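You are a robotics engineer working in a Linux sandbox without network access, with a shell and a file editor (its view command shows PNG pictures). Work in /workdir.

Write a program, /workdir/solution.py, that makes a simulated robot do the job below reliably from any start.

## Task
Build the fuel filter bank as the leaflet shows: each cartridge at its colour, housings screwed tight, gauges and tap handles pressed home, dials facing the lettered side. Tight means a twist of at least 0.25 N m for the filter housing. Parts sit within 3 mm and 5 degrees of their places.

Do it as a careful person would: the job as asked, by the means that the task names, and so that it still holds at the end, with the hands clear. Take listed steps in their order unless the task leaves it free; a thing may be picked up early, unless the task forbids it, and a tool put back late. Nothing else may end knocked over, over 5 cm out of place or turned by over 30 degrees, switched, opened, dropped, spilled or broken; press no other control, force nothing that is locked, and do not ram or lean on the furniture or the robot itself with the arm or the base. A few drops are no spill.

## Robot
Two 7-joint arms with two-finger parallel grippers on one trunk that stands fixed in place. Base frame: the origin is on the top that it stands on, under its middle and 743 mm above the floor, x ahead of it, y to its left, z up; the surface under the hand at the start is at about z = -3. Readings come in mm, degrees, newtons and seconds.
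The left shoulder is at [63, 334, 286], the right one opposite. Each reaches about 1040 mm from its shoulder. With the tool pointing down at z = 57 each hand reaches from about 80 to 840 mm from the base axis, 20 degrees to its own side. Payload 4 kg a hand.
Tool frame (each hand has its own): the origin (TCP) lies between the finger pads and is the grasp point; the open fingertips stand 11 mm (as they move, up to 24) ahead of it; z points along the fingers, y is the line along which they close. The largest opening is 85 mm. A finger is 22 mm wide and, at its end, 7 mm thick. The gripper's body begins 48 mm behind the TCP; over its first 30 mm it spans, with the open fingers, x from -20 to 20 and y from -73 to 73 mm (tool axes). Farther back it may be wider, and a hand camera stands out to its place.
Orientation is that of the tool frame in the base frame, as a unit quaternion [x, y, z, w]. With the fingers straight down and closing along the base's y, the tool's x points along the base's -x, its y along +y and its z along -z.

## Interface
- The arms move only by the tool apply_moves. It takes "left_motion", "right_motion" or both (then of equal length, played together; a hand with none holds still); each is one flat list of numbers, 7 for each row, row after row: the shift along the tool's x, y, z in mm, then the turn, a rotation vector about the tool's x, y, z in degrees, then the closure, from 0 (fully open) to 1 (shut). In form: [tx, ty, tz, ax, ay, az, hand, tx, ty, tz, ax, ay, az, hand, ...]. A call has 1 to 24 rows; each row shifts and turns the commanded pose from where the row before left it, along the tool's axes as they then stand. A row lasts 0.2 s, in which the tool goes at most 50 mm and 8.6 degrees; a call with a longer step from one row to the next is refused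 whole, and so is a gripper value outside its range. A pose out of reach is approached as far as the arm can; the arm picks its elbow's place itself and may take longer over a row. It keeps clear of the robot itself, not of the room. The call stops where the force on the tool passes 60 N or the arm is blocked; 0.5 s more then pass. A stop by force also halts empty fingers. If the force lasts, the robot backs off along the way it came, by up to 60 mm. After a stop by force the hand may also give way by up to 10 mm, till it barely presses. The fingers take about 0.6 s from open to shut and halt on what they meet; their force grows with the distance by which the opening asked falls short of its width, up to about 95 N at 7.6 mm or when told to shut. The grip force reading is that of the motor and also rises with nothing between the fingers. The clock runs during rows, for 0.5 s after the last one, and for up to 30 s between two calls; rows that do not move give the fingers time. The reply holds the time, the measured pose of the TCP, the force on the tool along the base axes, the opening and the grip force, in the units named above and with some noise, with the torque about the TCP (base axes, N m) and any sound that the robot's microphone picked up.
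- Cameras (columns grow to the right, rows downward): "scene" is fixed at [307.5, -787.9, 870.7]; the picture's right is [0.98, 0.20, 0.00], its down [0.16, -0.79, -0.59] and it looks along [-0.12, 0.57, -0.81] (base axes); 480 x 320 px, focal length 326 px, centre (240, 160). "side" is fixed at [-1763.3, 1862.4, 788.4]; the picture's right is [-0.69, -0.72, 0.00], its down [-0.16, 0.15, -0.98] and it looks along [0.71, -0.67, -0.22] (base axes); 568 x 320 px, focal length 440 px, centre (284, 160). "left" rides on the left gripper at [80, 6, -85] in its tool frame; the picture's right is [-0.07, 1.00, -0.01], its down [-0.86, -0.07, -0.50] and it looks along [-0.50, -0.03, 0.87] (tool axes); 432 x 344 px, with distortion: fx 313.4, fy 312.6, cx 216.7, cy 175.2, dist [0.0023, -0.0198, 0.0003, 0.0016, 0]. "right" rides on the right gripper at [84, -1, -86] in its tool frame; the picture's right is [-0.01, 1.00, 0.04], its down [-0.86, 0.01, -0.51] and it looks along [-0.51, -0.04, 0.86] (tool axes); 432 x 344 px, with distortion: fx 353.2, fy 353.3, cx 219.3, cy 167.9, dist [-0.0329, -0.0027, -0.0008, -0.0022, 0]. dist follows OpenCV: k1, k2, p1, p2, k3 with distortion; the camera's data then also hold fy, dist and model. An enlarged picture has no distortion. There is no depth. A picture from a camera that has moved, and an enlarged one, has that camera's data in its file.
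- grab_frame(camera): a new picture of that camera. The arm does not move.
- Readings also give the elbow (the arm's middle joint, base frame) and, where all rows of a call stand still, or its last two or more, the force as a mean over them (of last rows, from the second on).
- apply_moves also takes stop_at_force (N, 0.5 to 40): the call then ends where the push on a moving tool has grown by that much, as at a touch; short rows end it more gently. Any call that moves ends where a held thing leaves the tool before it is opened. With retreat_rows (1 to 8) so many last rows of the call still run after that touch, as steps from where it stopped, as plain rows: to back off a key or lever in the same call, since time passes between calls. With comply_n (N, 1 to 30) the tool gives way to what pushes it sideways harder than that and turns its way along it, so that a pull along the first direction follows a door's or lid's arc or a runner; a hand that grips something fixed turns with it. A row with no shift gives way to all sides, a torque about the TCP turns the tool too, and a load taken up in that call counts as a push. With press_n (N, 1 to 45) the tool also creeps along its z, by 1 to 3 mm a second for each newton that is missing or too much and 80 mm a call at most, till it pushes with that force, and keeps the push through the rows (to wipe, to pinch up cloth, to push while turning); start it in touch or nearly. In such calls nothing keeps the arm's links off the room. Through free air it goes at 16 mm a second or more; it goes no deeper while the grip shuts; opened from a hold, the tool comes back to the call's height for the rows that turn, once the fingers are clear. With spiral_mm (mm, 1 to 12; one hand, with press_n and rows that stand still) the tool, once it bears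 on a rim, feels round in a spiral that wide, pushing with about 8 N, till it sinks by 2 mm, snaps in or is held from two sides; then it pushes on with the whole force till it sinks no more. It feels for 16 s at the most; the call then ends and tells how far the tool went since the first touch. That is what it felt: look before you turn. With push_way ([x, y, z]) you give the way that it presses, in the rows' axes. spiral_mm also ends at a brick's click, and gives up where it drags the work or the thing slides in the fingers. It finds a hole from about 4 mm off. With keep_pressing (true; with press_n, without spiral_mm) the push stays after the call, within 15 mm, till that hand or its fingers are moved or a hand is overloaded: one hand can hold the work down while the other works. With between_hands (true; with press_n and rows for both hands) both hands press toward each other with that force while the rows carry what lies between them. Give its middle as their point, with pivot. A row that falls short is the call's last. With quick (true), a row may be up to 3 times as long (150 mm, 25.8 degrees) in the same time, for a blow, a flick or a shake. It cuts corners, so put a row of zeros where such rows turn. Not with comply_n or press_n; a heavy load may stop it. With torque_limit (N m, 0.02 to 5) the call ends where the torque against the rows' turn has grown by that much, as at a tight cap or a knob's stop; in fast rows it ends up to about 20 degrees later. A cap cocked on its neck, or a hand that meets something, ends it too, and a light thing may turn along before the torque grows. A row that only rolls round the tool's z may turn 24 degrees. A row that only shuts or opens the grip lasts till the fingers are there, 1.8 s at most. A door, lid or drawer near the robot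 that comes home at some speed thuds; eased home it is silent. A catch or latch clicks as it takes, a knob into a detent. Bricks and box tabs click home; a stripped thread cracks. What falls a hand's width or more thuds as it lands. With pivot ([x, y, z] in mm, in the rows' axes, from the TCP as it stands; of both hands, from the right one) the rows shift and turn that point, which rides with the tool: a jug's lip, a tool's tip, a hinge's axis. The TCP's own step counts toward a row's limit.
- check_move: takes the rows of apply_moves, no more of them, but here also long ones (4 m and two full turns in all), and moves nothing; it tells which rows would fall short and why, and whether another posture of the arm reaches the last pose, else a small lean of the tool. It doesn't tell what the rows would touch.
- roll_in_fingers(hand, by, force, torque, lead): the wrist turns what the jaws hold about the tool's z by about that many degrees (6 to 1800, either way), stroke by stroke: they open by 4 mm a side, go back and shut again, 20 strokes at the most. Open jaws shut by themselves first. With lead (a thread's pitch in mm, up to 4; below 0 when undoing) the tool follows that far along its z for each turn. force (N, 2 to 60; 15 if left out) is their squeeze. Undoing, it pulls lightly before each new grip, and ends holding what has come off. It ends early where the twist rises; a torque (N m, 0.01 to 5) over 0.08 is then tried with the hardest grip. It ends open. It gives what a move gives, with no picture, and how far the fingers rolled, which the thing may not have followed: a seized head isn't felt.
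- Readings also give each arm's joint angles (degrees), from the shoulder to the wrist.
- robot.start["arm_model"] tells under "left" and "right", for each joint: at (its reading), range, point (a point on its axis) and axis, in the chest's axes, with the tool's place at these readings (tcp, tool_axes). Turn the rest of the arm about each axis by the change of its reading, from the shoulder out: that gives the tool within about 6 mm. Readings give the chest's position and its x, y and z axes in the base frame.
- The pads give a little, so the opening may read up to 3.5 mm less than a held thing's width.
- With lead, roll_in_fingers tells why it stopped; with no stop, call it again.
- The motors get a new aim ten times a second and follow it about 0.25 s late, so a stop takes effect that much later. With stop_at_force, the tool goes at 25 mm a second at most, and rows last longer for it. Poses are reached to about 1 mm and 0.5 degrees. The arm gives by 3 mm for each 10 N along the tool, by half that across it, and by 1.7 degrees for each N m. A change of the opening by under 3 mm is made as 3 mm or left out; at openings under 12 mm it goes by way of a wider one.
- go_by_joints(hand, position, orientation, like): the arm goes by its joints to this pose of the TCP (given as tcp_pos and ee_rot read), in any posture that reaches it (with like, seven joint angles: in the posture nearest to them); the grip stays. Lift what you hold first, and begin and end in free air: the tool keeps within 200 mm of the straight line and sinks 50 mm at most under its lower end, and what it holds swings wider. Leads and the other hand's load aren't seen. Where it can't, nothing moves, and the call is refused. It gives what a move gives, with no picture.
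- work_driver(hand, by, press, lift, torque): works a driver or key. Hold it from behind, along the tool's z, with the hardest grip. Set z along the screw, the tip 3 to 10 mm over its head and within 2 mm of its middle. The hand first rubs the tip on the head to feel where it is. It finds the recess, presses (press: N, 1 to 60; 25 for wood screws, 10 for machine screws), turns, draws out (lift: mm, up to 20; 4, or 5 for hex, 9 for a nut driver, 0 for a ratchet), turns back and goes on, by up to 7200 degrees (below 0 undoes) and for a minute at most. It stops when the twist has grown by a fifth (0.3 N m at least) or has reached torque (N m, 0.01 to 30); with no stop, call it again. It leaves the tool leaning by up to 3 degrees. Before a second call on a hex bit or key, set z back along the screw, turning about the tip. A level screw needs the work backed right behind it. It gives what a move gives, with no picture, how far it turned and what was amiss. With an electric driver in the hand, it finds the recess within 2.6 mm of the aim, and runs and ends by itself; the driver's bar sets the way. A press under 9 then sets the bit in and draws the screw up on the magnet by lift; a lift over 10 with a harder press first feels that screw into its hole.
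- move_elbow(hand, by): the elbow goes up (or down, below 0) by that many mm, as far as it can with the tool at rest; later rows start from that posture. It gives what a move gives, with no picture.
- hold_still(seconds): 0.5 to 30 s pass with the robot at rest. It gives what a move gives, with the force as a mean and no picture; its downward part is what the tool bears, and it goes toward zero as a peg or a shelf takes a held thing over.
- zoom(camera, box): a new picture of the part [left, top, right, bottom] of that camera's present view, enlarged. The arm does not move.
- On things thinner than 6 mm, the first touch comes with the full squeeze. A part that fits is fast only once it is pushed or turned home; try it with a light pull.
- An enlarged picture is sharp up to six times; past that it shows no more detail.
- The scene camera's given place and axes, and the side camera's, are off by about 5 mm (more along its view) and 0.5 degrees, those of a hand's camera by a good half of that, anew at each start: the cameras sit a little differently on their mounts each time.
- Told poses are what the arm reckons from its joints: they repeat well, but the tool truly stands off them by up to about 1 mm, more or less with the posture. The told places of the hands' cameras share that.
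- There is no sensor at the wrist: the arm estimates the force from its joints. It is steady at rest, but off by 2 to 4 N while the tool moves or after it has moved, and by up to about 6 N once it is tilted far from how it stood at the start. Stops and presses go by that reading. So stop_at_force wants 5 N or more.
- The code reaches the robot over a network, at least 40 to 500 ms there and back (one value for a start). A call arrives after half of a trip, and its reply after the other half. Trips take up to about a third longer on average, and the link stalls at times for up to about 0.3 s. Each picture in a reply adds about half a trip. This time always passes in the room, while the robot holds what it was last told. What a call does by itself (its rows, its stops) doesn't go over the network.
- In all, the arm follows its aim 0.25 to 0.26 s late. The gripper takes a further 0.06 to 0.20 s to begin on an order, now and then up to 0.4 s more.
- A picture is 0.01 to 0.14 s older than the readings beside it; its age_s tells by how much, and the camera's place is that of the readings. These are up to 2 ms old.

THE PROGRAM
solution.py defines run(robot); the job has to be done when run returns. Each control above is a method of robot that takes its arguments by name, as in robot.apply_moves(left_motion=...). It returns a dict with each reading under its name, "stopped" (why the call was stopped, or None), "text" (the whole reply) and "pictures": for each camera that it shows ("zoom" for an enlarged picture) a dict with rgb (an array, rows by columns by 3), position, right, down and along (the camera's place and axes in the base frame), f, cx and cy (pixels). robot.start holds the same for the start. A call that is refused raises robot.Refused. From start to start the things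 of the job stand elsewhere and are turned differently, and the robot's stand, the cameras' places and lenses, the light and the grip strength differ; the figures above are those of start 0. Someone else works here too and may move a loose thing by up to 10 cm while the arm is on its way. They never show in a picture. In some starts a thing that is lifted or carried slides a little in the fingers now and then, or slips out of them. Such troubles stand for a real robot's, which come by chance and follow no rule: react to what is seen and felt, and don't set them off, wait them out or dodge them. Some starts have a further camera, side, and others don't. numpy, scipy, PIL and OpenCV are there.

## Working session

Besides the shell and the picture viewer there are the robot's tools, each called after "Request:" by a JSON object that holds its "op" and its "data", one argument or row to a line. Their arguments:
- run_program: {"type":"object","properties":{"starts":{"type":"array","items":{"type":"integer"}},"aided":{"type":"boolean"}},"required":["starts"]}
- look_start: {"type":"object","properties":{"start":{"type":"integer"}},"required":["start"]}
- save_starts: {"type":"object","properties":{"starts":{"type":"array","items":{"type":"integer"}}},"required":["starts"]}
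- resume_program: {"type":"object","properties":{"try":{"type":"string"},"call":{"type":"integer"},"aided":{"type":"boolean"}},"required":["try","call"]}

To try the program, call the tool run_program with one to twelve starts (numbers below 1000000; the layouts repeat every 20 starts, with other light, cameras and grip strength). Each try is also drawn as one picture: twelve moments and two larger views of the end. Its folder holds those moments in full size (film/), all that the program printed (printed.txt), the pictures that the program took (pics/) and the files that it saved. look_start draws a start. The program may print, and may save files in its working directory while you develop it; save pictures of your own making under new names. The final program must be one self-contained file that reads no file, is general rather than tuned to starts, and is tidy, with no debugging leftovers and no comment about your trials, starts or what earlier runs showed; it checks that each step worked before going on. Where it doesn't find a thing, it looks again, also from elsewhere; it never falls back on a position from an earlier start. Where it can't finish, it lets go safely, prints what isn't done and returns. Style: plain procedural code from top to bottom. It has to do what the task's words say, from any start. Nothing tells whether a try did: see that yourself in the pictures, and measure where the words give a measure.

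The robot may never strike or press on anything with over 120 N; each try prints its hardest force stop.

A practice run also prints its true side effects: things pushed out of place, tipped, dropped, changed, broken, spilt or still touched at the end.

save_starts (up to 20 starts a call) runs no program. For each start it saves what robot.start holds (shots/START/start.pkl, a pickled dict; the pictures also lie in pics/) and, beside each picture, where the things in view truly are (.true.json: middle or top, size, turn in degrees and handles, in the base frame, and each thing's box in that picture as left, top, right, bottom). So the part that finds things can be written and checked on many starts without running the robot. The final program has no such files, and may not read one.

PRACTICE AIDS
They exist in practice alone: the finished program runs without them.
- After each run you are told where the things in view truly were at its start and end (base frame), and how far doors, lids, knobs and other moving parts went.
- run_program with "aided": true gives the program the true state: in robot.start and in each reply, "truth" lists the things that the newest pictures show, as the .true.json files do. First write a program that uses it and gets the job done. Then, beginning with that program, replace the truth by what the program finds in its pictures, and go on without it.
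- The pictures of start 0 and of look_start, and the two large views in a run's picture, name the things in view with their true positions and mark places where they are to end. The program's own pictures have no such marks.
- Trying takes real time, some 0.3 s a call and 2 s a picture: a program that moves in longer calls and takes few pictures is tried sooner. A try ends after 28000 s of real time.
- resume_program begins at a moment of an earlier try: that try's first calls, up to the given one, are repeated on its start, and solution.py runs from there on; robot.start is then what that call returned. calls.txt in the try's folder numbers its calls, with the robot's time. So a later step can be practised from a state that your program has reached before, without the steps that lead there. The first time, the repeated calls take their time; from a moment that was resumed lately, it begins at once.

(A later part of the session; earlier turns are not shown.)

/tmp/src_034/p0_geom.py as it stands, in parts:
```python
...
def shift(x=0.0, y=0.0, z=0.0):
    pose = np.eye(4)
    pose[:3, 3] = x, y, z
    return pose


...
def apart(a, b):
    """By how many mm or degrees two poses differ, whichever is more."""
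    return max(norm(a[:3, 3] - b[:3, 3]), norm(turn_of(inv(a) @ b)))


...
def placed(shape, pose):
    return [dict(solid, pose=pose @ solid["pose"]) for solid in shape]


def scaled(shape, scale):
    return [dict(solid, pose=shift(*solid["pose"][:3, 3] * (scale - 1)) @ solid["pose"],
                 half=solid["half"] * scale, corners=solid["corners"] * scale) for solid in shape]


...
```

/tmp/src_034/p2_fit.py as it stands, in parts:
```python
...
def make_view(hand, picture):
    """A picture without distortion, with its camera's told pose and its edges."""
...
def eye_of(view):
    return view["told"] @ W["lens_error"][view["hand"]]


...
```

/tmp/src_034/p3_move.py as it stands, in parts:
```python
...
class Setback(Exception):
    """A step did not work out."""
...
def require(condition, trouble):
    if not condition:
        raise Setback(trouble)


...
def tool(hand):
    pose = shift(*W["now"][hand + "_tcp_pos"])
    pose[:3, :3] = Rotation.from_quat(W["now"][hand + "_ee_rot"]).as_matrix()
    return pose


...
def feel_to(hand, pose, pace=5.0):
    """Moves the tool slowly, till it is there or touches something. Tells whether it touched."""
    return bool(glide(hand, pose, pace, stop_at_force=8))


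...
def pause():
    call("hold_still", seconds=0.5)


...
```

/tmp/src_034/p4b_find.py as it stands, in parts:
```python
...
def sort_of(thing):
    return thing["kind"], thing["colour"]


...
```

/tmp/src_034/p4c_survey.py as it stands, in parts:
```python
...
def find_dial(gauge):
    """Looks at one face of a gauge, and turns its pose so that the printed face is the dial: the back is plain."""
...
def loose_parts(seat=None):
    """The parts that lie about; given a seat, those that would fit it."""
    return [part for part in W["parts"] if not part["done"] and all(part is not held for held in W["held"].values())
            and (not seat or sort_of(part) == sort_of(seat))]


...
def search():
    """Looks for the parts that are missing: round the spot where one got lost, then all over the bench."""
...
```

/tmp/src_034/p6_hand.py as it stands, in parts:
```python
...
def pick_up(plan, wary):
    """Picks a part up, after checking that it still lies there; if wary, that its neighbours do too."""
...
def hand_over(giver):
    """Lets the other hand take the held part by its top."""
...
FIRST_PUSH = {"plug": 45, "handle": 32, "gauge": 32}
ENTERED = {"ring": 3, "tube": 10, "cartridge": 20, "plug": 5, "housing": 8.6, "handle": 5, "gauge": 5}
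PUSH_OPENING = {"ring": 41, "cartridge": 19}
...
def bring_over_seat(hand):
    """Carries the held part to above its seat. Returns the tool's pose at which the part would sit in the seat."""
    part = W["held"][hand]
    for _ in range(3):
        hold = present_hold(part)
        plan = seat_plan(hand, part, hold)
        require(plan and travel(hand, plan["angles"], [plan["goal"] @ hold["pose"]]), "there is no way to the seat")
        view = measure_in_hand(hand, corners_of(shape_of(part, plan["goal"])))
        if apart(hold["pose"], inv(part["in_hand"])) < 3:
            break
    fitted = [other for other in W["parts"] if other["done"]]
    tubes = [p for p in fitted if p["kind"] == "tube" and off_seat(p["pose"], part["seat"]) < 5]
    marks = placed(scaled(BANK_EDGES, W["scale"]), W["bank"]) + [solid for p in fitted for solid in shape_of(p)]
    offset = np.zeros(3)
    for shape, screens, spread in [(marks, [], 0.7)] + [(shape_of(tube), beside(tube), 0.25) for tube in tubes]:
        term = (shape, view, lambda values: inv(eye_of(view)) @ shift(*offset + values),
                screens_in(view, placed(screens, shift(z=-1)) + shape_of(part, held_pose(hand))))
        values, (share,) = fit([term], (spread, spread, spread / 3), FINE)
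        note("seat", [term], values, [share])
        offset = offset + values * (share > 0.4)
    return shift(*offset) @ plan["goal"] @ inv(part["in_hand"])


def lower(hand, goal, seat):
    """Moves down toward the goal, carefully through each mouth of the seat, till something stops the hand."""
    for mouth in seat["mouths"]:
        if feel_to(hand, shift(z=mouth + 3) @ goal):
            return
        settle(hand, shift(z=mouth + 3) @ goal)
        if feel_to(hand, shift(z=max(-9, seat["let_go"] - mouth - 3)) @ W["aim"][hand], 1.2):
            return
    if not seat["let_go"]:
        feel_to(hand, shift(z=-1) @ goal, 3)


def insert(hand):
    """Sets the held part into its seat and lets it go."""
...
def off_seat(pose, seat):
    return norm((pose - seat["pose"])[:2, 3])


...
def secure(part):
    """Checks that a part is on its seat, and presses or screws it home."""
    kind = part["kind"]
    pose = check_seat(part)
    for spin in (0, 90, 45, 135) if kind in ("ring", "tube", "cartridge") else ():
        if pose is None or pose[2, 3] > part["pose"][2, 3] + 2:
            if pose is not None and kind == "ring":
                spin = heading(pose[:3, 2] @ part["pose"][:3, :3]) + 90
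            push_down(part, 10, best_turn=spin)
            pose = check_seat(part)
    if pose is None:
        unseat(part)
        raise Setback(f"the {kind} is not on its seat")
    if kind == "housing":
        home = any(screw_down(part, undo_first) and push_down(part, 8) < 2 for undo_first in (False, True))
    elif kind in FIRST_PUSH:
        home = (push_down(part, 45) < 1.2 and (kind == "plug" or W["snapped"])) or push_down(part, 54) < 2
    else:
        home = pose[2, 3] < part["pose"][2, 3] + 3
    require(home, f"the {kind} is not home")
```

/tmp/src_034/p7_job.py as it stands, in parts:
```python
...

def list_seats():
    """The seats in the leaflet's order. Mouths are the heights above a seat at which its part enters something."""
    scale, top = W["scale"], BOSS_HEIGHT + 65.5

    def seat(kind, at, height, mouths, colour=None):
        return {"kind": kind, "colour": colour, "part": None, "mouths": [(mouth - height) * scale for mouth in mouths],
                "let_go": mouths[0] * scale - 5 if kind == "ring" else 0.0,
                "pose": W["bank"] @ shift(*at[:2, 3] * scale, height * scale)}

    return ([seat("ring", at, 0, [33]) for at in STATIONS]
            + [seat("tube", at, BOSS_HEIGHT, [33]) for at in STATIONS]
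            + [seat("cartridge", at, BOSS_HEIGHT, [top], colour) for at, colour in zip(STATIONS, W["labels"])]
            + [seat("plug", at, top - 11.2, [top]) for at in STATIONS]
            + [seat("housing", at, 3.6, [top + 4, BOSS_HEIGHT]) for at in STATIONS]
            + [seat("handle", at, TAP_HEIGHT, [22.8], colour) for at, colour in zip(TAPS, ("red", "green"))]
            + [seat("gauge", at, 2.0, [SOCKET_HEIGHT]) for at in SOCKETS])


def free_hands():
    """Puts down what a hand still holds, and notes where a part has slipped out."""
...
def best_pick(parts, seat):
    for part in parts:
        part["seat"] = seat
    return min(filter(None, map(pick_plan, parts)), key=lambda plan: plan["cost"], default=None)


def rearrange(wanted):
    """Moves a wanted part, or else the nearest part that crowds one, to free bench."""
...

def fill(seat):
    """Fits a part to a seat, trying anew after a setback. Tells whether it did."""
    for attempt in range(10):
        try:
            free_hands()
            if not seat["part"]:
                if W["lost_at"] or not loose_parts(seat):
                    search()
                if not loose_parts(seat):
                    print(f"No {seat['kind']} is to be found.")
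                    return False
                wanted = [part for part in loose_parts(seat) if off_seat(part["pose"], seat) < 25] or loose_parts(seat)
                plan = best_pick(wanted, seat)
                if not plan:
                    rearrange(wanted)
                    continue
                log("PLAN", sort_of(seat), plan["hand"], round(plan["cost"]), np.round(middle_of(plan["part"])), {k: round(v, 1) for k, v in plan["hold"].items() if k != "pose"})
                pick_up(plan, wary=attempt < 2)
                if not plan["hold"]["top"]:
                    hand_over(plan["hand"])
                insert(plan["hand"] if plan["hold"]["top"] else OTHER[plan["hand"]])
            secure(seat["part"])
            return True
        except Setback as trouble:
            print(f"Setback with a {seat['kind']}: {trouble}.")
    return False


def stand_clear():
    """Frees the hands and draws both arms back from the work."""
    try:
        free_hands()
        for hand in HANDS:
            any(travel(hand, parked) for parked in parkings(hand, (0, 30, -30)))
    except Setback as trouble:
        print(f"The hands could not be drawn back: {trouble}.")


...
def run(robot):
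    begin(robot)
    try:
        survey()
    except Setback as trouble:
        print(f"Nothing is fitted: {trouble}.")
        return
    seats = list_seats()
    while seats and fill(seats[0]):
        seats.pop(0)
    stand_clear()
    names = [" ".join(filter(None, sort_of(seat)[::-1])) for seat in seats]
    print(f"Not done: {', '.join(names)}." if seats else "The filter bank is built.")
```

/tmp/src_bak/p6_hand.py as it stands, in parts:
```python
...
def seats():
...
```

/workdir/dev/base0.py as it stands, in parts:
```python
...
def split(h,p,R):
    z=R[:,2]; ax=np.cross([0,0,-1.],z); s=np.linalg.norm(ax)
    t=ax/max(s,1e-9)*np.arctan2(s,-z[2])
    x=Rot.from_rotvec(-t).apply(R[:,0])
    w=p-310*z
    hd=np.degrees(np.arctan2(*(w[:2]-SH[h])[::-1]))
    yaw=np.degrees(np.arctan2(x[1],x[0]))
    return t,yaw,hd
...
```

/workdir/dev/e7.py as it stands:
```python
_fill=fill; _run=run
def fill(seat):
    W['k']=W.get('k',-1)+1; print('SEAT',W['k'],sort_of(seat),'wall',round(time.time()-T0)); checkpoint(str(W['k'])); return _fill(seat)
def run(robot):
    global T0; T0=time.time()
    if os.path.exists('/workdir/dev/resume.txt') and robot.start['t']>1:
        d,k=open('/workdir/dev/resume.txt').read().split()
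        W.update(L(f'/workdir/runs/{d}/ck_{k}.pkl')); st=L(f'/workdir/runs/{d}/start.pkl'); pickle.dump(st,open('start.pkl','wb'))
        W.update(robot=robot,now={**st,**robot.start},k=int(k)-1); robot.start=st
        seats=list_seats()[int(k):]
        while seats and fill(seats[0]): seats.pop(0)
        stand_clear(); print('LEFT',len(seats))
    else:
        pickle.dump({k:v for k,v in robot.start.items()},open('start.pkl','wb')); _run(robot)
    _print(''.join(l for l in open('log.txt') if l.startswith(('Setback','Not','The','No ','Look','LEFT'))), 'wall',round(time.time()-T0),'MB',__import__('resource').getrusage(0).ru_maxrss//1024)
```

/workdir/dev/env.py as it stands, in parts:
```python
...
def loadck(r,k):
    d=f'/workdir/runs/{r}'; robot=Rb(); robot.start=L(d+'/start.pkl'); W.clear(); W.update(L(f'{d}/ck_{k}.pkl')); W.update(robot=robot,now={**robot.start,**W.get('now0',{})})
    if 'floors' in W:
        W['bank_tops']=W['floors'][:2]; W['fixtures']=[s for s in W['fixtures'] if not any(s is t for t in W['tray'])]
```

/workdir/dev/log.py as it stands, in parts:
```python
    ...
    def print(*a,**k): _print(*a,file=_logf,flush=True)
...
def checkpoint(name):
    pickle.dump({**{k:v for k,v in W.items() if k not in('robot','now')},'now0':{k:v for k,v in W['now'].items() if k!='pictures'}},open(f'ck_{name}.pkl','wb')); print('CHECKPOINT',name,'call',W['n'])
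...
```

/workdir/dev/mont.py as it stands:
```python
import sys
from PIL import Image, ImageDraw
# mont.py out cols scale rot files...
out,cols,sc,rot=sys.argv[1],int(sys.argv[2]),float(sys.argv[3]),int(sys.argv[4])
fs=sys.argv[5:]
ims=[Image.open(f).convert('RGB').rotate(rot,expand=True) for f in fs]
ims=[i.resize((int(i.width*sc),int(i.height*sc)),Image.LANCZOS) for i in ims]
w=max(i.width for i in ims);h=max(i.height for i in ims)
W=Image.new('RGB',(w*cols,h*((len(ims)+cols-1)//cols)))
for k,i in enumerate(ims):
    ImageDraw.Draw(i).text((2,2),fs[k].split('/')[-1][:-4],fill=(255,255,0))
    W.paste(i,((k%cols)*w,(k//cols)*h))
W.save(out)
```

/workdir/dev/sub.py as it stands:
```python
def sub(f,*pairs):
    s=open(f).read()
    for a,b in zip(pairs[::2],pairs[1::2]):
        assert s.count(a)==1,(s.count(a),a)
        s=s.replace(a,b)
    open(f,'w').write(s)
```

Request:
{"op": "resume_program", "data": {
  "try": "034_start103",
  "call": 381,
  "aided": true
}}

```text
start 103: the program ran to its end; ended at 703 s after 7 calls; force stops 0; side effects: none; picture: runs/035_start103/film.png
truly, at the start (base frame, mm): seal ring middle [236.0, -324.0, 11.0], turned -81.0 degrees; core tube middle [399.0, -303.0, 34.0], turned 139.0 degrees; coarse cartridge middle [390.0, 392.0, 25.0], turned 29.0 degrees; end plug middle [132.0, -145.0, 5.0], turned 83.0 degrees; seal ring middle [252.0, -391.0, 11.0], turned -57.0 degrees; core tube middle [407.0, -348.0, 34.0], turned -94.0 degrees; medium cartridge middle [173.0, 311.0, 25.0], turned -95.0 degrees; end plug middle [398.0, -76.0, 5.0], turned 147.0 degrees; seal ring middle [256.0, -458.0, 11.0], turned 115.0 degrees; core tube middle [428.0, -450.0, 34.0], turned -172.0 degrees; fine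 cartridge middle [208.0, 201.0, 25.0], turned -21.0 degrees; end plug middle [225.0, -241.0, 5.0], turned -130.0 degrees; filter housing middle [276.0, 453.0, 16.0], turned -6.0 degrees; filter housing middle [406.0, 310.0, 16.0], turned -25.0 degrees; filter housing middle [474.0, 167.0, 16.0], turned 101.0 degrees; pressure gauge middle [337.0, -394.0, 11.0], turned 176.0 degrees
truly, at the end (base frame, mm): seal ring middle [285.0, 26.0, 28.0], turned 26.0 degrees; core tube middle [286.0, 26.0, 73.0], turned 179.0 degrees; coarse cartridge middle [287.0, 26.0, 73.0], turned -78.0 degrees; end plug middle [132.0, -145.0, 5.0], turned 83.0 degrees; seal ring middle [281.0, -50.0, 28.0], turned 43.0 degrees; core tube middle [280.0, -49.0, 73.0], turned 2.0 degrees; medium cartridge middle [281.0, -49.0, 73.0], turned -79.0 degrees; end plug middle [398.0, -76.0, 5.0], turned 147.0 degrees; seal ring middle [275.0, -125.0, 28.0], turned -170.0 degrees; core tube middle [275.0, -126.0, 73.0], turned -47.0 degrees; fine cartridge middle [275.0, -126.0, 73.0], turned -11.0 degrees; end plug middle [225.0, -241.0, 5.0], turned -130.0 degrees; filter housing middle [276.0, 453.0, 16.0], turned -6.0 degrees; filter housing middle [406.0, 310.0, 16.0], turned -25.0 degrees; filter housing middle [474.0, 167.0, 16.0], turned 101.0 degrees; pressure gauge middle [337.0, -395.0, 11.0], turned 176.0 degrees
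start right 697.6 [275.7, -124.8, 169.7] [0.999, -0.035, 0.003, -0.001] [-1.3, -0.1, -0.1] [0.02, -0.32, -0.03] 32.8 17.6 stopped in row 3 (right hand): the force on the tool changed by as much as was asked; the commanded pose now lies on the row's line, as far along as the tool got
hold 698.8 [274.7, -125.5, 170.0] [0.999, -0.034, 0.001, -0.002] [1.1, -0.9, -0.6] [-0.07, -0.03, -0.09] 32.8 17.4 None
   core tube [274.0, -126.0, 74.0] 1 [41.0, 107.0]
   fine cartridge [275.0, -125.0, 132.0] 1 [100.0, 165.0]
  h core tube [274.0, -126.0, 74.0] 1 [41.0, 107.0]
  h fine cartridge [274.0, -125.0, 132.0] 1 [99.0, 165.0]
open 700.6 [274.4, -125.6, 169.6] [0.999, -0.035, 0.0, -0.002] [0.3, -1.0, 0.0] [0.02, 0.01, -0.1] 44.7 0.2 None
hold 702.3 [274.4, -125.6, 169.6] [0.999, -0.035, 0.0, -0.002] [0.3, -1.0, -0.1] [0.01, 0.02, -0.1] 44.7 0.1 None
.1
right_joint angles: [44.9, 9.8, 1.9, 124.9, -0.7, 45.1, -46.5]
right_elbow: [114.9, -283.0, 699.8]
chest position: [0.3, -0.1, 285.6]
chest axes: [[1.0, 0.0, 0.0], [0.0, 1.0, 0.0], [0.0, 0.0, 1.0]]
   core tube [275.0, -126.0, 73.0] 0 [41.0, 106.0]
   fine cartridge [275.0, -126.0, 73.0] 0 [41.0, 106.0]
  h core tube [275.0, -126.0, 73.0] 0 [41.0, 106.0]
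  h fine cartridge [275.0, -126.0, 73.0] 0 [41.0, 106.0]
```

```bash
cd /workdir && cp /tmp/solution_034.py solution.py && cat src/p2_fit.py && grep -n "def refine" -A22 src/p4b_find.py && grep -n "def beside" -A12 src/p4*.py && python3 - <<'EOF'
import glob,re,collections
S=collections.defaultdict(list)
for f in glob.glob('runs/03[03]_*/log.txt'):
    kind=None;prev=''
    for l in open(f):
        if l.startswith('SEAT'): kind=l.split("'")[1]
        if l.startswith('  FIT seat') and prev.startswith('  FIT seat'): S[kind].append(float(re.findall(r'\[([\d. ]+)\]\s*$',l)[0]))
        prev=l
for k,v in S.items(): print(k,len(v),sorted(v)[:12],sorted(v)[-3:])
EOF
```

```text
# ---------------------------------------------------------------- fitting shapes to pictures

def make_view(hand, picture):
    """A picture without distortion, with its camera's told pose and its edges."""
    rgb = np.ascontiguousarray(picture["rgb"], np.uint8)
    f, cx, cy = picture["f"], picture["cx"] - 0.5, picture["cy"] - 0.5
    if "dist" in picture:
        lens = np.array([[f, 0, cx], [0, picture.get("fy", f), cy], [0, 0, 1]])
        plain = np.array([[f, 0, cx], [0, f, cy], [0, 0, 1]])
        maps = cv2.initUndistortRectifyMap(lens, np.array(picture["dist"], float), None, plain,
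                                           rgb.shape[1::-1], cv2.CV_32FC1)
        rgb = cv2.remap(rgb, *maps, cv2.INTER_CUBIC, borderMode=cv2.BORDER_REPLICATE)
    tone = cv2.GaussianBlur(20 * np.sqrt(rgb.astype(np.float32) + 10), (0, 0), 0.9)
    return {"hand": hand, "rgb": rgb, "f": f, "centre": np.array([cx, cy]), "size": np.array(rgb.shape[1::-1]),
            "told": frame(picture["position"], picture["along"], picture["right"]),
            "slopes": [cv2.Sobel(tone, cv2.CV_32F, *d) / 8 for d in ((1, 0), (0, 1))]}


def eye_of(view):
    return view["told"] @ W["lens_error"][view["hand"]]


def pixels(view, local):
    """Pixels of points given in the camera's frame."""
    return view["centre"] + view["f"] * local[..., :2] / np.maximum(local[..., 2:], 1)


def project(view, points):
    return pixels(view, apply(inv(eye_of(view)), points))


def in_picture(view, uv, border=2):
    return ((uv > border) & (uv < view["size"] - 1 - border)).all(-1)


def sample(image, uv):
    return cv2.remap(image, uv.astype(np.float32), None, cv2.INTER_LINEAR, borderMode=cv2.BORDER_REPLICATE)


def outline(shape, pose, view, screens):
    """Visible points along the outlines of a shape's solids, in the shape's frame, and their normals in the picture.

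    The pose and the screens (solids that may hide the shape) are given in the camera's frame.
    """
    points, normals, owners = [], [], []
    for index, solid in enumerate(shape):
        corners = apply(solid["pose"], solid["corners"])
        local = apply(pose, corners)
        if local[:, 2].min() < 20:
            continue
        uv = pixels(view, local)
        first = cv2.convexHull(uv.astype(np.float32), returnPoints=False)[:, 0]
        second = np.roll(first, -1)
        sides = uv[second] - uv[first]
        run_up = np.r_[0, np.cumsum(norm(sides))]
        along = np.arange(1.0, run_up[-1], np.clip(run_up[-1] / 120, 2, 8))
        side = np.searchsorted(run_up, along) - 1
        share = (along - run_up[side]) / norm(sides)[side]
        a, b = first[side], second[side]
        share = share * local[a, 2] / (share * local[a, 2] + (1 - share) * local[b, 2])
        points.append(corners[a] + share[:, None] * (corners[b] - corners[a]))
        normals.append(unit(sides[side])[:, ::-1] * (1, -1))
        owners.append(np.full(len(side), index))
    if not points:
        return np.zeros((0, 3)), np.zeros((0, 2))
    points, normals, owners = np.vstack(points), np.vstack(normals), np.concatenate(owners)
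    keep = in_picture(view, pixels(view, apply(pose, points)))
    points, normals, owners = points[keep], normals[keep], owners[keep]
    keep, eye, local = np.ones(len(points), bool), inv(pose)[:3, 3], apply(pose, points)
    for index, solid in enumerate(shape):
        if solid["half"].min() > 0:
            keep &= (owners == index) | ~hides(solid, points, eye)
    for solid in screens:
        keep &= ~hides(solid, local, np.zeros(3))
    return points[keep], normals[keep]


def edge_strength(view, uv, normals):
    """How strong an edge across each normal is at the pixels uv (points x trials x 2)."""
    dx, dy = (sample(slope, uv) for slope in view["slopes"])
    nx, ny = normals.astype(np.float32).T[:, :, None, None]
    return np.maximum(norm(dx * nx + dy * ny) - norm(dx * ny - dy * nx), 0) * in_picture(view, uv, 0)


def nearest_edges(view, uv, normals, reach):
    """For each outline point, the distance along its normal to the likeliest edge, and a weight from 0 to 1."""
    steps = np.arange(-reach - 1, reach + 1.1, 1.0)
    strength = edge_strength(view, uv[:, None] + normals[:, None] * steps[:, None], normals)
    before, here, after = strength[:, :-2], strength[:, 1:-1], strength[:, 2:]
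    weight = (here >= before) * (here > after) * here ** 2 / (here ** 2 + 2.5 ** 2)
    best = np.arange(len(uv)), np.argmax(weight * here ** 0.25 * np.exp(-(steps[1:-1] / reach) ** 2), 1)
    bend = np.minimum(before[best] - 2 * here[best] + after[best], -1e-6)
    return steps[1:-1][best[1]] + np.clip((before[best] - after[best]) / (2 * bend), -0.5, 0.5), weight[best]


def fit(terms, spread, reaches, guess=None):
    """Finds the parameters that lay outlines on the edges of pictures.

    A term is (shape, view, where, screens); where(parameters) gives the shape's pose in that camera's frame.
    spread is how far each parameter is expected to lie from zero, reaches are the search widths in pixels.
    Returns the parameters and, for each term, the share of its outline that lies on an edge.
    """
    spread = np.asarray(spread, float)
    values = np.zeros(len(spread)) if guess is None else np.array(guess, float)
    for reach in reaches:
        slopes, misses, weights, shares = [], [], [], []
        for shape, view, where, screens in terms:
            pose = where(values)
            points, normals = outline(shape, pose, view, screens)
            if len(points) < 8:
                shares.append(0.0)
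                continue
            uv = pixels(view, apply(pose, points))
            miss, weight = nearest_edges(view, uv, normals, reach)
            moved = [pixels(view, apply(where(values + step), points)) - uv for step in np.diag(spread) * 1e-3]
            slopes.append((np.array(moved) * normals).sum(-1).T * 1e3)
            misses.append(miss)
            weights.append(weight)
            shares.append(float(np.mean((weight > 0.25) & (np.abs(miss) < 1.5))))
        if not slopes:
            break
        slope, miss, weight = np.vstack(slopes), np.concatenate(misses), np.concatenate(weights)
        change = np.zeros(len(spread))
        for _ in range(6):
            trust = 0.2 * weight / (1 + ((miss - slope @ change) / (0.25 * reach)) ** 2)
            change = np.linalg.solve((slope.T * trust) @ slope + np.eye(len(spread)),
                                     (slope.T * trust) @ miss - values / spread)
        values = values + change * spread
    return values, shares


195:def refine(part, views, spread, reaches, start=None):
196-    """The pose near the part's, or near start, that fits the views best, and how well it fits the worst of them."""
197-    start, centre = part["pose"] if start is None else start, middle_of(part)
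198-    others = beside(part)
199-    terms = [(W["shapes"][part["kind"]], view,
200-              lambda values, eye=inv(eye_of(view)): eye @ nudge(start, values, centre),
201-              screens_in(view, others)) for view in views]
202-    values, shares = fit(terms, spread, reaches)
203-    return nudge(start, values, centre), min(shares, default=0)
204-
205-
206-def busy_pixels(view, paint, size):
207-    """Pixels with this paint and with edges of most directions within size pixels of them."""
208-    window = np.ones((size // 2 | 1,) * 2)
209-    maps = [view["paints"][list(PAINTS).index(paint)] & view["seen"], *(view["edges"][0] > 153)]
210-    near = [cv2.dilate(layer[::2, ::2].astype(np.uint8), window) for layer in maps]
211-    return 2 * np.argwhere((near[0] > 0) & (sum(near[1:]) > 4) & view["seen"][::2, ::2])[:, ::-1]
212-
213-
214-def has_room(part):
215-    """Whether the part would not stick in the bench or in any other thing; a tube may stand on a peg of the tray."""
216-    axis = apply(part["pose"], np.linspace(0, height_of(part["kind"]), 9)[:, None] * UP)
217-    points = np.vstack([skin(shape_of(part)), axis])
src/p4b_find.py:188:def beside(part):
src/p4b_find.py-189-    """The solids round a part that rise above its foot."""
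src/p4b_find.py-190-    centre, foot = middle_of(part), corners_of(shape_of(part))[:, 2].min()
src/p4b_find.py-191-    return [solid for solid in obstacles(but=part)
src/p4b_find.py-192-            if distance(solid, centre) < 350 and corners_of([solid])[:, 2].max() > foot + 1.5]
src/p4b_find.py-193-
src/p4b_find.py-194-
src/p4b_find.py-195-def refine(part, views, spread, reaches, start=None):
src/p4b_find.py-196-    """The pose near the part's, or near start, that fits the views best, and how well it fits the worst of them."""
src/p4b_find.py-197-    start, centre = part["pose"] if start is None else start, middle_of(part)
src/p4b_find.py-198-    others = beside(part)
src/p4b_find.py-199-    terms = [(W["shapes"][part["kind"]], view,
src/p4b_find.py-200-              lambda values, eye=inv(eye_of(view)): eye @ nudge(start, values, centre),
cartridge 51 [0.72, 0.77, 0.77, 0.77, 0.79, 0.8, 0.82, 0.82, 0.82, 0.83, 0.83, 0.84] [0.94, 0.97, 0.97]
plug 51 [0.61, 0.7, 0.76, 0.79, 0.79, 0.82, 0.84, 0.87, 0.97, 1.0, 1.0, 1.0] [1.0, 1.0, 1.0]
housing 52 [0.0, 0.0, 0.0, 0.0, 0.0, 0.0, 0.0, 0.0, 0.0, 0.0, 0.0, 0.0] [0.0, 0.0, 0.0]
```

```bash
cd /workdir && cat runs/034_start103/pics/435_zoom.json; echo; cat > dev/t_tube.py <<'EOF'
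exec(open('/workdir/dev/env.py').read())
import json
loadck('030_start43',8)
print(W['bank'][:3,3],W['scale'])
seat=list_seats()[5]
for n in (414,425,435):
    p=json.load(open(f'runs/034_start103/pics/{n}_zoom.json')); p['rgb']=np.array(Image.open(f'runs/034_start103/pics/{n}_zoom.png').convert('RGB'))
    v=make_view('right',p)
    marks=placed(scaled(BANK_EDGES, W["scale"]), W["bank"])
    best=None
    for gx,gy in itertools.product((-4,0,4),repeat=2):
        val,(sh,)=fit([(marks,v,lambda x: inv(eye_of(v))@shift(*x),[])],(4,4,2),(20,12)+FINE,(gx,gy,0))
        if best is None or sh>best[1]: best=val,sh
    off=best[0]
    tube=placed(W['shapes']['tube'],seat['pose']); cart=placed(W['shapes']['cartridge'],shift(z=100)@seat['pose'])
    E=inv(eye_of(v))@shift(*off)
    val,(sh,)=fit([(tube,v,lambda x:E@shift(*x),placed(cart,E))],(.25,.25,.08),FINE)
    print(n,np.round(off,1),round(best[1],2),'tube',np.round(val,2),round(sh,2))
EOF
python3 dev/t_tube.py
```

```text
{"position": [354.1, -135.9, 296.9], "right": [0.0249, -0.9997, -0.005], "down": [-0.9144, -0.0248, 0.4041], "along": [-0.4041, -0.0055, -0.9148], "f": 377.9, "cx": 226.4, "cy": 160.8, "age_s": 0.016}
[279.96 -49.4   25.83] 0.9973812604674579
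414 [1.2 1.8 0.6] 0.78 tube [ 0.04  0.1  -0.  ] 0.96
425 [1.2 1.9 0.3] 0.81 tube [-0.   -0.01  0.  ] 0.22
435 [1.4 1.6 0.8] 0.84 tube [ 0.01 -0.   -0.  ] 0.18
```

```bash
cd /workdir && cat > /tmp/ed.py <<'EOF'
import sys; sys.path.insert(0,'/workdir/dev')
from sub import sub
sub('src/p6_hand.py',
'"cartridge": 20, "plug": 5','"cartridge": 55, "plug": 5',
'''        offset = offset + values * (share > 0.4)
''','''        offset = offset + values * (share > 0.4)
    if part["kind"] == "cartridge" and share < 0.4:
        tubes[0]["seat"]["home"] = False
        raise Setback("its tube is not seen")
''',
'''    if not seat["let_go"]:
        feel_to(hand, shift(z=-1) @ goal, 3)
''','''    if not seat["let_go"] and feel_to(hand, shift(z=-1) @ goal, 3) and tool(hand)[2, 3] > goal[2, 3] + 15:
        pause()
        feel_to(hand, shift(z=-1) @ goal, 1.5)
''')
s=open('src/p7_job.py').read()
a=s.index('def fill(seat):'); b=s.index('def stand_clear')
s=s[:a]+'''def fill(seat):
    """Makes one attempt to fit a part to a seat."""
    free_hands()
    if not seat["part"]:
        if W["lost_at"] or not loose_parts(seat):
            search()
        if not loose_parts(seat):
            seat["attempts"] = ATTEMPTS
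            raise Setback("none is to be found")
        wanted = [part for part in loose_parts(seat) if off_seat(part["pose"], seat) < 25] or loose_parts(seat)
        plan = best_pick(wanted, seat)
        if not plan:
            return rearrange(wanted)
        pick_up(plan, wary=seat["attempts"] <= 2)
        if not plan["hold"]["top"]:
            hand_over(plan["hand"])
        insert(plan["hand"] if plan["hold"]["top"] else OTHER[plan["hand"]])
    secure(seat["part"])
    seat["home"] = True


def build(seats):
    """Always works on the first seat whose part is not home, trying anew after a setback. Returns the seats left."""
    while (left := [seat for seat in seats if not seat["home"]]) and left[0]["attempts"] < ATTEMPTS:
        left[0]["attempts"] += 1
        try:
            fill(left[0])
        except Setback as trouble:
            print(f"Setback with a {left[0]['kind']}: {trouble}.")
    return left


'''+s[b:]
open('src/p7_job.py','w').write(s)
sub('src/p7_job.py',
'''    seats = list_seats()
    while seats and fill(seats[0]):
        seats.pop(0)
    stand_clear()
    names = [" ".join(filter(None, sort_of(seat)[::-1])) for seat in seats]
    print(f"Not done: {', '.join(names)}." if seats else "The filter bank is built.")''',
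'''    left = build(list_seats())
    stand_clear()
    names = [" ".join(filter(None, sort_of(seat)[::-1])) for seat in left]
    print(f"Not done: {', '.join(names)}." if left else "The filter bank is built.")''',
'''        return {"kind": kind, "colour": colour, "part": None, "mouths": [(mouth - height) * scale for mouth in mouths],
''','''        return {"kind": kind, "colour": colour, "part": None, "home": False, "attempts": 0,
                "mouths": [(mouth - height) * scale for mouth in mouths],
''',
'''def list_seats():''','''ATTEMPTS = 10


def list_seats():''')
sub('dev/e7.py',
'''    W['k']=W.get('k',-1)+1; print('SEAT',W['k'],sort_of(seat),'wall',round(time.time()-T0)); checkpoint(str(W['k'])); return _fill(seat)''',
'''    if seat['attempts']==1: W['k']=W.get('k',-1)+1; print('SEAT',W['k'],sort_of(seat),'wall',round(time.time()-T0)); checkpoint(str(W['k']))
    return _fill(seat)''',
'''        seats=list_seats()[int(k):]
        while seats and fill(seats[0]): seats.pop(0)
''','''        seats=build(list_seats()[int(k):])
''')
EOF
python3 /tmp/ed.py && head -25 src/p7_job.py; cat runs/034_start107/printed.txt; ls runs/034_start107/pics | grep png | sort -n | tr '\n' ' '
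```

```text
# ---------------------------------------------------------------- the job

ATTEMPTS = 10


def list_seats():
    """The seats in the leaflet's order. Mouths are the heights above a seat at which its part enters something."""
    scale, top = W["scale"], BOSS_HEIGHT + 65.5

    def seat(kind, at, height, mouths, colour=None):
        return {"kind": kind, "colour": colour, "part": None, "home": False, "attempts": 0,
                "mouths": [(mouth - height) * scale for mouth in mouths],
                "let_go": mouths[0] * scale - 5 if kind == "ring" else 0.0,
                "pose": W["bank"] @ shift(*at[:2, 3] * scale, height * scale)}

    return ([seat("ring", at, 0, [33]) for at in STATIONS]
            + [seat("tube", at, BOSS_HEIGHT, [33]) for at in STATIONS]
            + [seat("cartridge", at, BOSS_HEIGHT, [top], colour) for at, colour in zip(STATIONS, W["labels"])]
            + [seat("plug", at, top - 11.2, [top]) for at in STATIONS]
            + [seat("housing", at, 3.6, [top + 4, BOSS_HEIGHT]) for at in STATIONS]
            + [seat("handle", at, TAP_HEIGHT, [22.8], colour) for at, colour in zip(TAPS, ("red", "green"))]
            + [seat("gauge", at, 2.0, [SOCKET_HEIGHT]) for at in SOCKETS])

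Setback with a plug: the right hand missed the plug.
Setback with a plug: a part is no longer where it was.
The filter bank is built.
000_left.png 000_right.png 000_scene.png 000_side.png 002_left.png 003_zoom.png 004_zoom.png 007_right.png 008_zoom.png 009_zoom.png 015_right.png 019_right.png 022_right.png 026_left.png 030_left.png 033_left.png 037_left.png 041_left.png 044_left.png 049_right.png 052_right.png 056_right.png 061_left.png 065_left.png 068_left.png 073_left.png 074_zoom.png 075_zoom.png 079_left.png 080_zoom.png 081_zoom.png 088_right.png 089_zoom.png 091_zoom.png 095_right.png 096_zoom.png 097_zoom.png 101_zoom.png 104_zoom.png 107_zoom.png 111_zoom.png 114_zoom.png 117_zoom.png 121_zoom.png 124_zoom.png 127_zoom.png 132_zoom.png 138_right.png 139_zoom.png 154_zoom.png 160_zoom.png 172_zoom.png 174_zoom.png 180_right.png 181_zoom.png 192_zoom.png 195_zoom.png 209_zoom.png 211_zoom.png 218_right.png 219_zoom.png 229_zoom.png 233_zoom.png 246_zoom.png 249_zoom.png 253_right.png 254_zoom.png 262_zoom.png 266_zoom.png 280_zoom.png 286_right.png 287_zoom.png 295_zoom.png 298_zoom.png 313_zoom.png 318_right.png 319_zoom.png 328_zoom.png 331_zoom.png 346_zoom.png 351_right.png 352_zoom.png 360_zoom.png 364_zoom.png 374_zoom.png 379_right.png 380_zoom.png 389_zoom.png 393_zoom.png 408_zoom.png 413_right.png 414_zoom.png 422_zoom.png 425_zoom.png 436_zoom.png 446_left.png 447_zoom.png 455_zoom.png 459_zoom.png 474_zoom.png 487_right.png 488_zoom.png 501_right.png 502_zoom.png 506_right.png 509_right.png 514_left.png 515_zoom.png 524_zoom.png 527_zoom.png 540_zoom.png 558_right.png 559_zoom.png 567_zoom.png 571_zoom.png 584_zoom.png 597_left.png 598_zoom.png 606_zoom.png 611_zoom.png 615_zoom.png 624_zoom.png 629_zoom.png 633_zoom.png 638_zoom.png 656_zoom.png 663_zoom.png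 686_left.png 687_zoom.png 695_zoom.png 698_zoom.png 703_zoom.png 716_zoom.png 722_zoom.png 740_zoom.png 747_zoom.png 771_left.png 772_zoom.png 781_zoom.png 785_zoom.png 790_zoom.png 803_zoom.png 808_zoom.png 829_zoom.png 836_zoom.png 858_right.png 859_zoom.png 867_zoom.png 871_zoom.png 877_zoom.png 886_zoom.png 891_zoom.png 902_zoom.png 918_right.png 919_zoom.png 928_zoom.png 933_zoom.png 945_zoom.png 959_right.png 960_zoom.png 968_zoom.png 971_zoom.png 976_zoom.png 990_zoom.png 996_zoom.png 1009_zoom.png 1022_right.png 1023_zoom.png 1031_zoom.png 1034_zoom.png 1040_zoom.png 1049_zoom.png 1056_zoom.png 1070_zoom.png 
```

View /workdir/runs/034_start107/film.png

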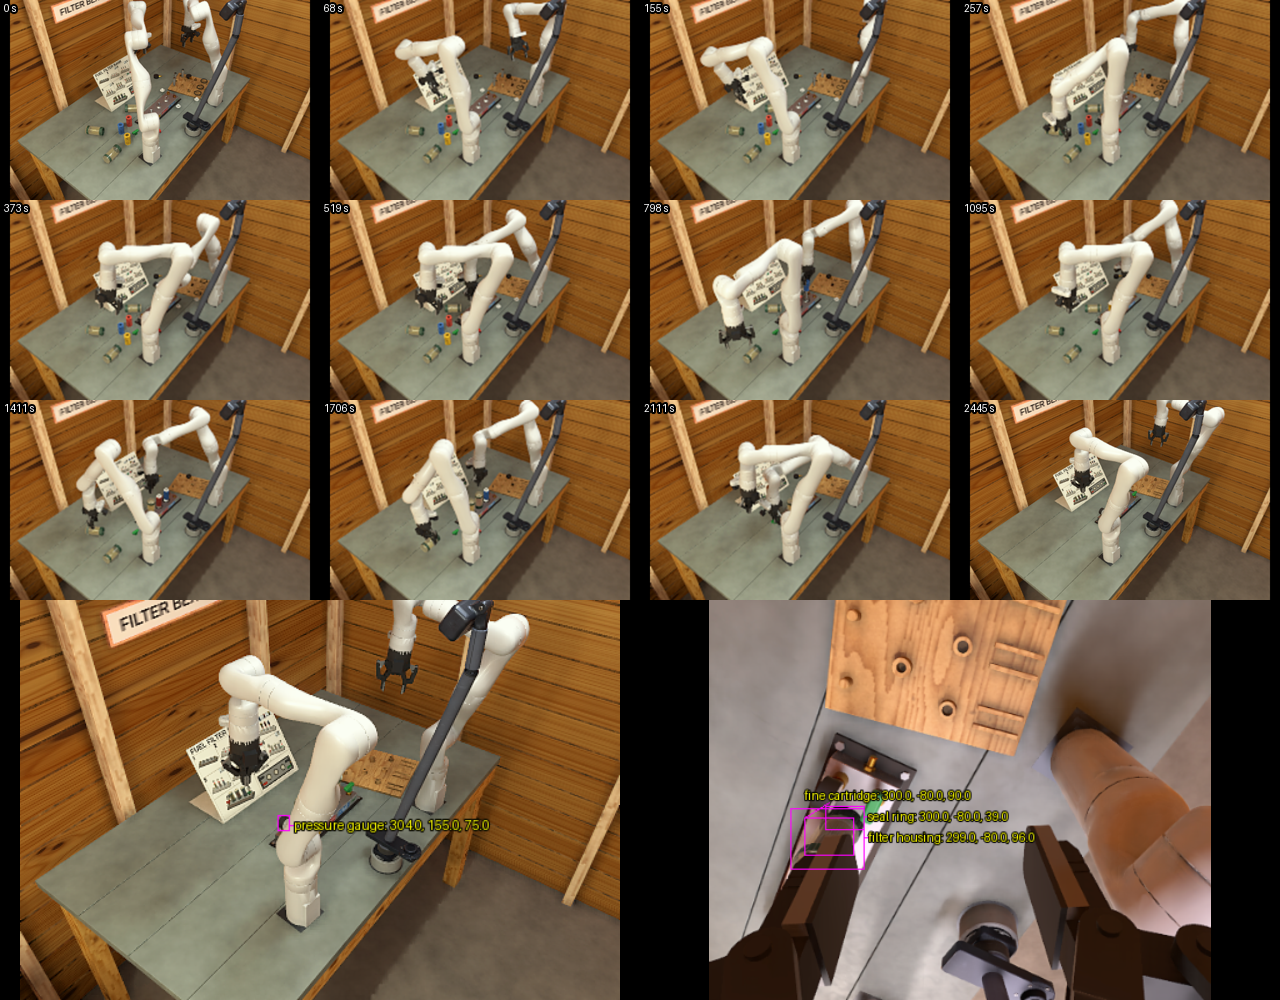

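```bash
cd /workdir && P=runs/034_start107/pics; python3 dev/mont.py v/m.png 4 0.75 0 $(for n in 487_right 488_zoom 501_right 502_zoom 976_zoom 990_zoom 996_zoom 1009_zoom 1040_zoom 1049_zoom 1056_zoom 1070_zoom; do echo $P/$n.png; done); grep -n grab runs/034_start107/calls.txt | sed -n 28,34p; 
```

```text
315:315 661.6 s grab_frame
342:342 713.0 s grab_frame
374:374 772.7 s grab_frame
405:405 840.8 s grab_frame
445:445 914.1 s grab_frame
458:458 938.4 s grab_frame
463:463 952.5 s grab_frame
```

View /workdir/v/m.png

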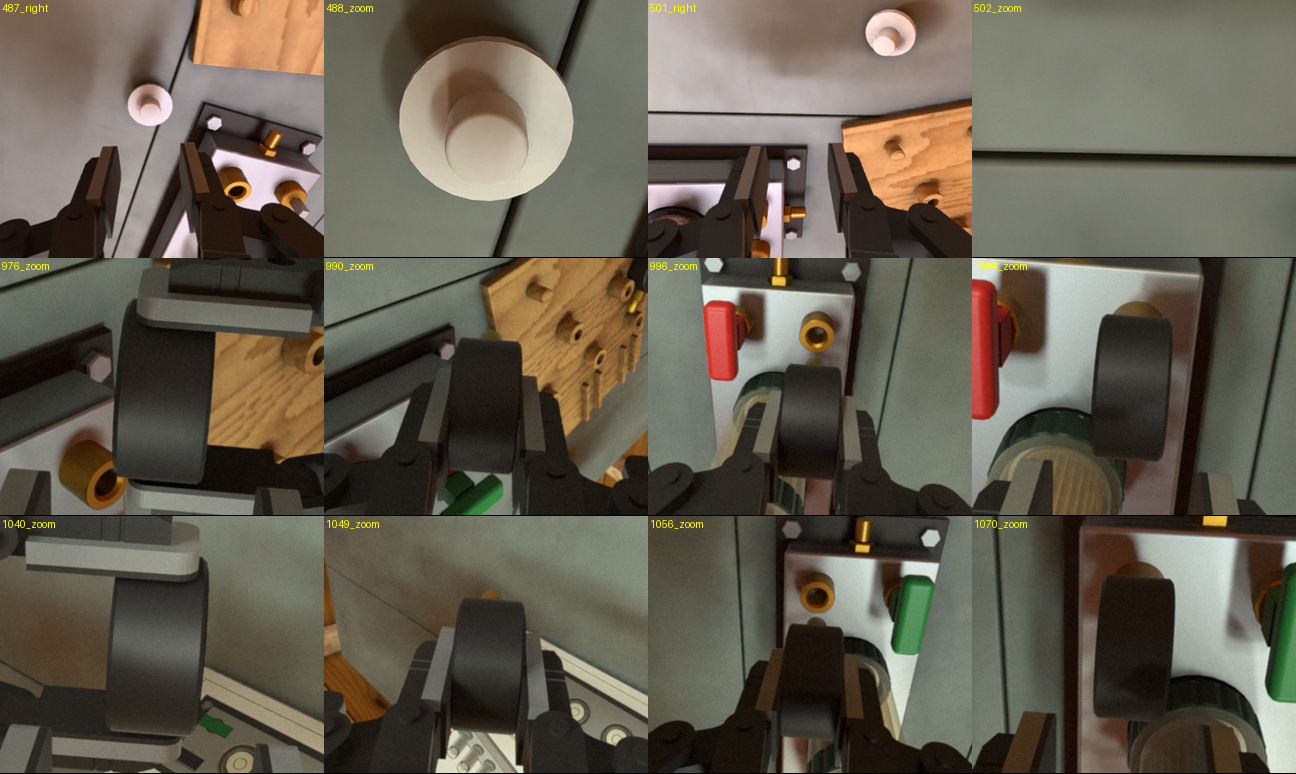

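```bash
cd /workdir && grep -h "LOG dial" runs/03[23]_*/log.txt | tr -d '[]' | awk '{print $3,$6}' | sort -k1,1 -k2,2n | tr '\n' ';'; echo; grep -n -B4 -A2 "STOP.*60\|STOP.*passed\|STOP.*limit" runs/030_start59/log.txt | cut -c1-330 | head -20; grep -n "def apart" -A4 src/p0_geom.py; grep CHECKPOINT runs/033_start52/log.txt | tail -3; grep -h "LOG felt\|LOG touched" runs/033_start52/log.txt | tail -8
```

```text
-1.0 23.8;1.0 0.3;1.0 0.4;1.0 0.4;1.0 0.5;1.0 0.5;1.0 0.6;1.0 0.8;1.0 0.8;1.0 0.8;1.0 1.;1.0 1.;1.0 1.;1.0 1.;1.0 1.1;1.0 1.1;1.0 1.2;1.0 1.2;1.0 1.4;1.0 1.7;1.0 1.9;1.0 1.9;1.0 22.4;
1348-   #1175 t2570.5 apply l {'stop_at_force': 8} p[264.2, 498.7, 129.5] F[1.0, 0.4, 3.1] M[-0.09, 0.42, 0.21] w0.0 g38.6  
1349-   #1176 t2572.8 apply l {'stop_at_force': 8} p[264.5, 499.0, 121.1] F[2.1, 1.5, 5.3] M[-0.14, 0.22, -0.03] w0.0 g38.3 STOP stopped in row 8 (left hand): the force on the tool changed by as much as was asked; the commanded pose now lies on the row's line, as far along as the tool got stopped in row 8 (left hand): the force 
1350-  LOG touched gauge [0.4 0.7 1.2]
1351-   #1177 t2574.6 apply l {'press_n': 25, 'push_way': [9.006313425711393e-05, -0.002827982415673387, 0.9999959971940329]} p[264.9, 499.5, 120.7] F[0.0, -2.0, 23.7] M[-0.07, 0.27, 0.0] w0.0 g40.7  
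1352:   #1178 t2575.7 apply l {'press_n': 45, 'push_way': [-0.0011830902036334056, -0.007110532000891317, 0.9999740199786367]} p[266.1, 500.2, 120.3] F[-1.0, 0.1, 6.5] M[-0.1, -0.17, -0.07] w0.0 g37.7 STOP stopped in row 3 (left hand): the force on the tool passed its limit at 60 N (the readings are from after the stop); the com
1353-  LOG felt gauge [2.  1.9 0.4]
1354-   #1179 t2577.4 apply l  p[264.8, 498.8, 180.1] F[-0.9, 0.3, 2.0] M[0.04, -0.11, -0.2] w0.0 g38.0  stops so far: 1, the hardest at 60 N
--
1409-   #1228 t2677.5 apply r  p[280.6, 221.5, 155.7] F[0.7, 1.4, 0.0] M[-0.24, -0.08, 0.11] w0.0 g37.7  stops so far: 1, the hardest at 60 N
1410-   #1229 t2678.4 go_by r  p[281.4, 220.1, 167.8] F[1.1, 1.5, 1.0] M[-0.28, -0.12, 0.18] w0.0 g38.6  stops so far: 1, the hardest at 60 N
1411-   #1230 t2679.6 hold_ r {'seconds': 0.5} p[281.3, 220.3, 167.7] F[1.1, 1.4, 1.0] M[-0.27, -0.12, 0.17] w0.0 g38.4  stops so far: 1, the hardest at 60 N
1412-   #1231 t2681.8 apply r {'stop_at_force': 8} p[281.5, 219.9, 129.9] F[0.6, 1.2, -0.9] M[-0.16, -0.17, 0.08] w0.0 g38.6  stops so far: 1, the hardest at 60 N
1413:   #1232 t2684.4 apply r {'stop_at_force': 8} p[281.4, 220.6, 121.0] F[1.0, 1.0, 0.0] M[-0.11, -0.05, 0.06] w0.0 g38.9 STOP stopped in row 9 (right hand): the force on the tool changed by as much as was asked; the commanded pose now lies on the row's line, as far along as the tool got stops so far: 1, the hardest at 60 N | 
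1414-  LOG touched gauge [-0.   0.3  1.1]
1415-   #1233 t2686.3 apply r {'press_n': 25, 'push_way': [-0.0, -0.0, 1.0000000000000002]} p[282.9, 223.5, 120.1] F[-1.0, -3.2, 24.4] M[-0.22, -0.19, 0.09] w0.0 g40.6  stops so far: 1, the hardest at 60 N
83:def apart(a, b):
84-    """By how many mm or degrees two poses differ, whichever is more."""
85-    return max(norm(a[:3, 3] - b[:3, 3]), norm(turn_of(inv(a) @ b)))
86-
87-
CHECKPOINT 16 call 830
CHECKPOINT 17 call 897
CHECKPOINT 18 call 959
  LOG touched handle [-0.3  0.2 -0.3]
  LOG felt handle [-0.3  0.2 -0.6]
  LOG touched handle [-0.1  0.1  1. ]
  LOG felt handle [ 0.   0.  -0.4]
  LOG touched gauge [ 0.2 -0.6  0.9]
  LOG felt gauge [ 1.3 -1.4 -0.7]
  LOG touched gauge [ 0.1 -0.3  0.7]
  LOG felt gauge [ 1.5 -5.  -0.5]
```

```bash
cd /workdir && cat > /tmp/ed.py <<'EOF'
import sys; sys.path.insert(0,'/workdir/dev')
from sub import sub
sub('src/p6_hand.py',
'''    require(home, f"the {kind} is not home")''',
'''    require(home, f"the {kind} is not home")
    if kind == "gauge":
        find_dial(part)
        if apart(part["pose"], part["seat"]["pose"]) > 90:
            part["done"], part["seat"]["part"] = False, None
            raise Setback("the dial faces away from the lettered side")''')
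EOF
python3 /tmp/ed.py; sed -e "s/        seats=build(list_seats()\[int(k):\])/        g=[p for p in W['parts'] if p['kind']=='gauge'][0]; g['pose']=g['pose']@turn(z=180)\n&/" dev/e7.py > dev/e8.py; grep -n "gauge" dev/e8.py; echo "033_start52 17" > dev/resume.txt; bash dev/mk.sh dev/e8.py; sed -n 895,899p runs/033_start52/calls.txt; grep -n "#897 " runs/033_start52/log.txt | cut -c1-100
```

```text
11:        g=[p for p in W['parts'] if p['kind']=='gauge'][0]; g['pose']=g['pose']@turn(z=180)
895 1914.0 s apply_moves
896 1915.9 s apply_moves
897 1916.8 s apply_moves
898 1922.5 s apply_moves
899 1924.2 s go_by_joints
1028:   #897 t1916.8 apply l  p[273.9, -212.4, 154.4] F[0.8, -0.1, 1.9] M[-0.19, 0.24, 0.36] w0.0 g6
```

Request:
{"op": "resume_program", "data": {
  "try": "033_start52",
  "call": 897
}}

```text
start 52: the program ran to its end; ended at 2271 s after 181 calls; force stops 0; side effects: none; picture: runs/036_start52/film.png
truly, at the start (base frame, mm): seal ring middle [300.0, -303.0, 19.0], turned -103.0 degrees; core tube middle [494.0, -316.0, 42.0], turned -72.0 degrees; coarse cartridge middle [343.0, 211.0, 33.0], turned -43.0 degrees; end plug middle [191.0, -212.0, 12.0], turned -22.0 degrees; seal ring middle [297.0, -378.0, 19.0], turned 76.0 degrees; core tube middle [479.0, -377.0, 42.0], turned 139.0 degrees; medium cartridge middle [250.0, 341.0, 33.0], turned 99.0 degrees; end plug middle [187.0, -306.0, 12.0], turned -52.0 degrees; seal ring middle [286.0, -446.0, 19.0], turned 72.0 degrees; core tube middle [454.0, -448.0, 42.0], turned -144.0 degrees; fine cartridge middle [360.0, 274.0, 33.0], turned 154.0 degrees; end plug middle [467.0, -246.0, 12.0], turned -102.0 degrees; filter housing middle [521.0, 397.0, 24.0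], turned -51.0 degrees; filter housing middle [450.0, 251.0, 24.0], turned -138.0 degrees; filter housing middle [379.0, 114.0, 24.0], turned -117.0 degrees; pressure gauge middle [425.0, -285.0, 19.0], turned -64.0 degrees
truly, at the end (base frame, mm): seal ring middle [280.0, 3.0, 36.0], turned -42.0 degrees; core tube middle [280.0, 3.0, 82.0], turned 35.0 degrees; coarse cartridge middle [280.0, 2.0, 82.0], turned -105.0 degrees; end plug middle [280.0, 2.0, 117.0], turned 35.0 degrees; seal ring middle [287.0, -75.0, 36.0], turned 119.0 degrees; core tube middle [294.0, -152.0, 82.0], turned -105.0 degrees; medium cartridge middle [287.0, -75.0, 82.0], turned 150.0 degrees; end plug middle [294.0, -153.0, 117.0], turned -72.0 degrees; seal ring middle [295.0, -152.0, 36.0], turned 132.0 degrees; core tube middle [288.0, -75.0, 82.0], turned -14.0 degrees; fine cartridge middle [294.0, -153.0, 82.0], turned -150.0 degrees; end plug middle [288.0, -74.0, 117.0], turned -3.0 degrees; filter housing middle [294.0, -152.0, 88.0], turned 160.0 degrees; filter housing middle [280.0, 3.0, 88.0], turned 163.0 degrees; filter housing middle [287.0, -75.0, 88.0], turned 153.0 degrees; pressure gauge middle [300.0, 63.0, 68.0], turned -85.0 degrees
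Setback with a gauge: the dial faces away from the lettered side.
LEFT 0
 wall 370 MB 114
```

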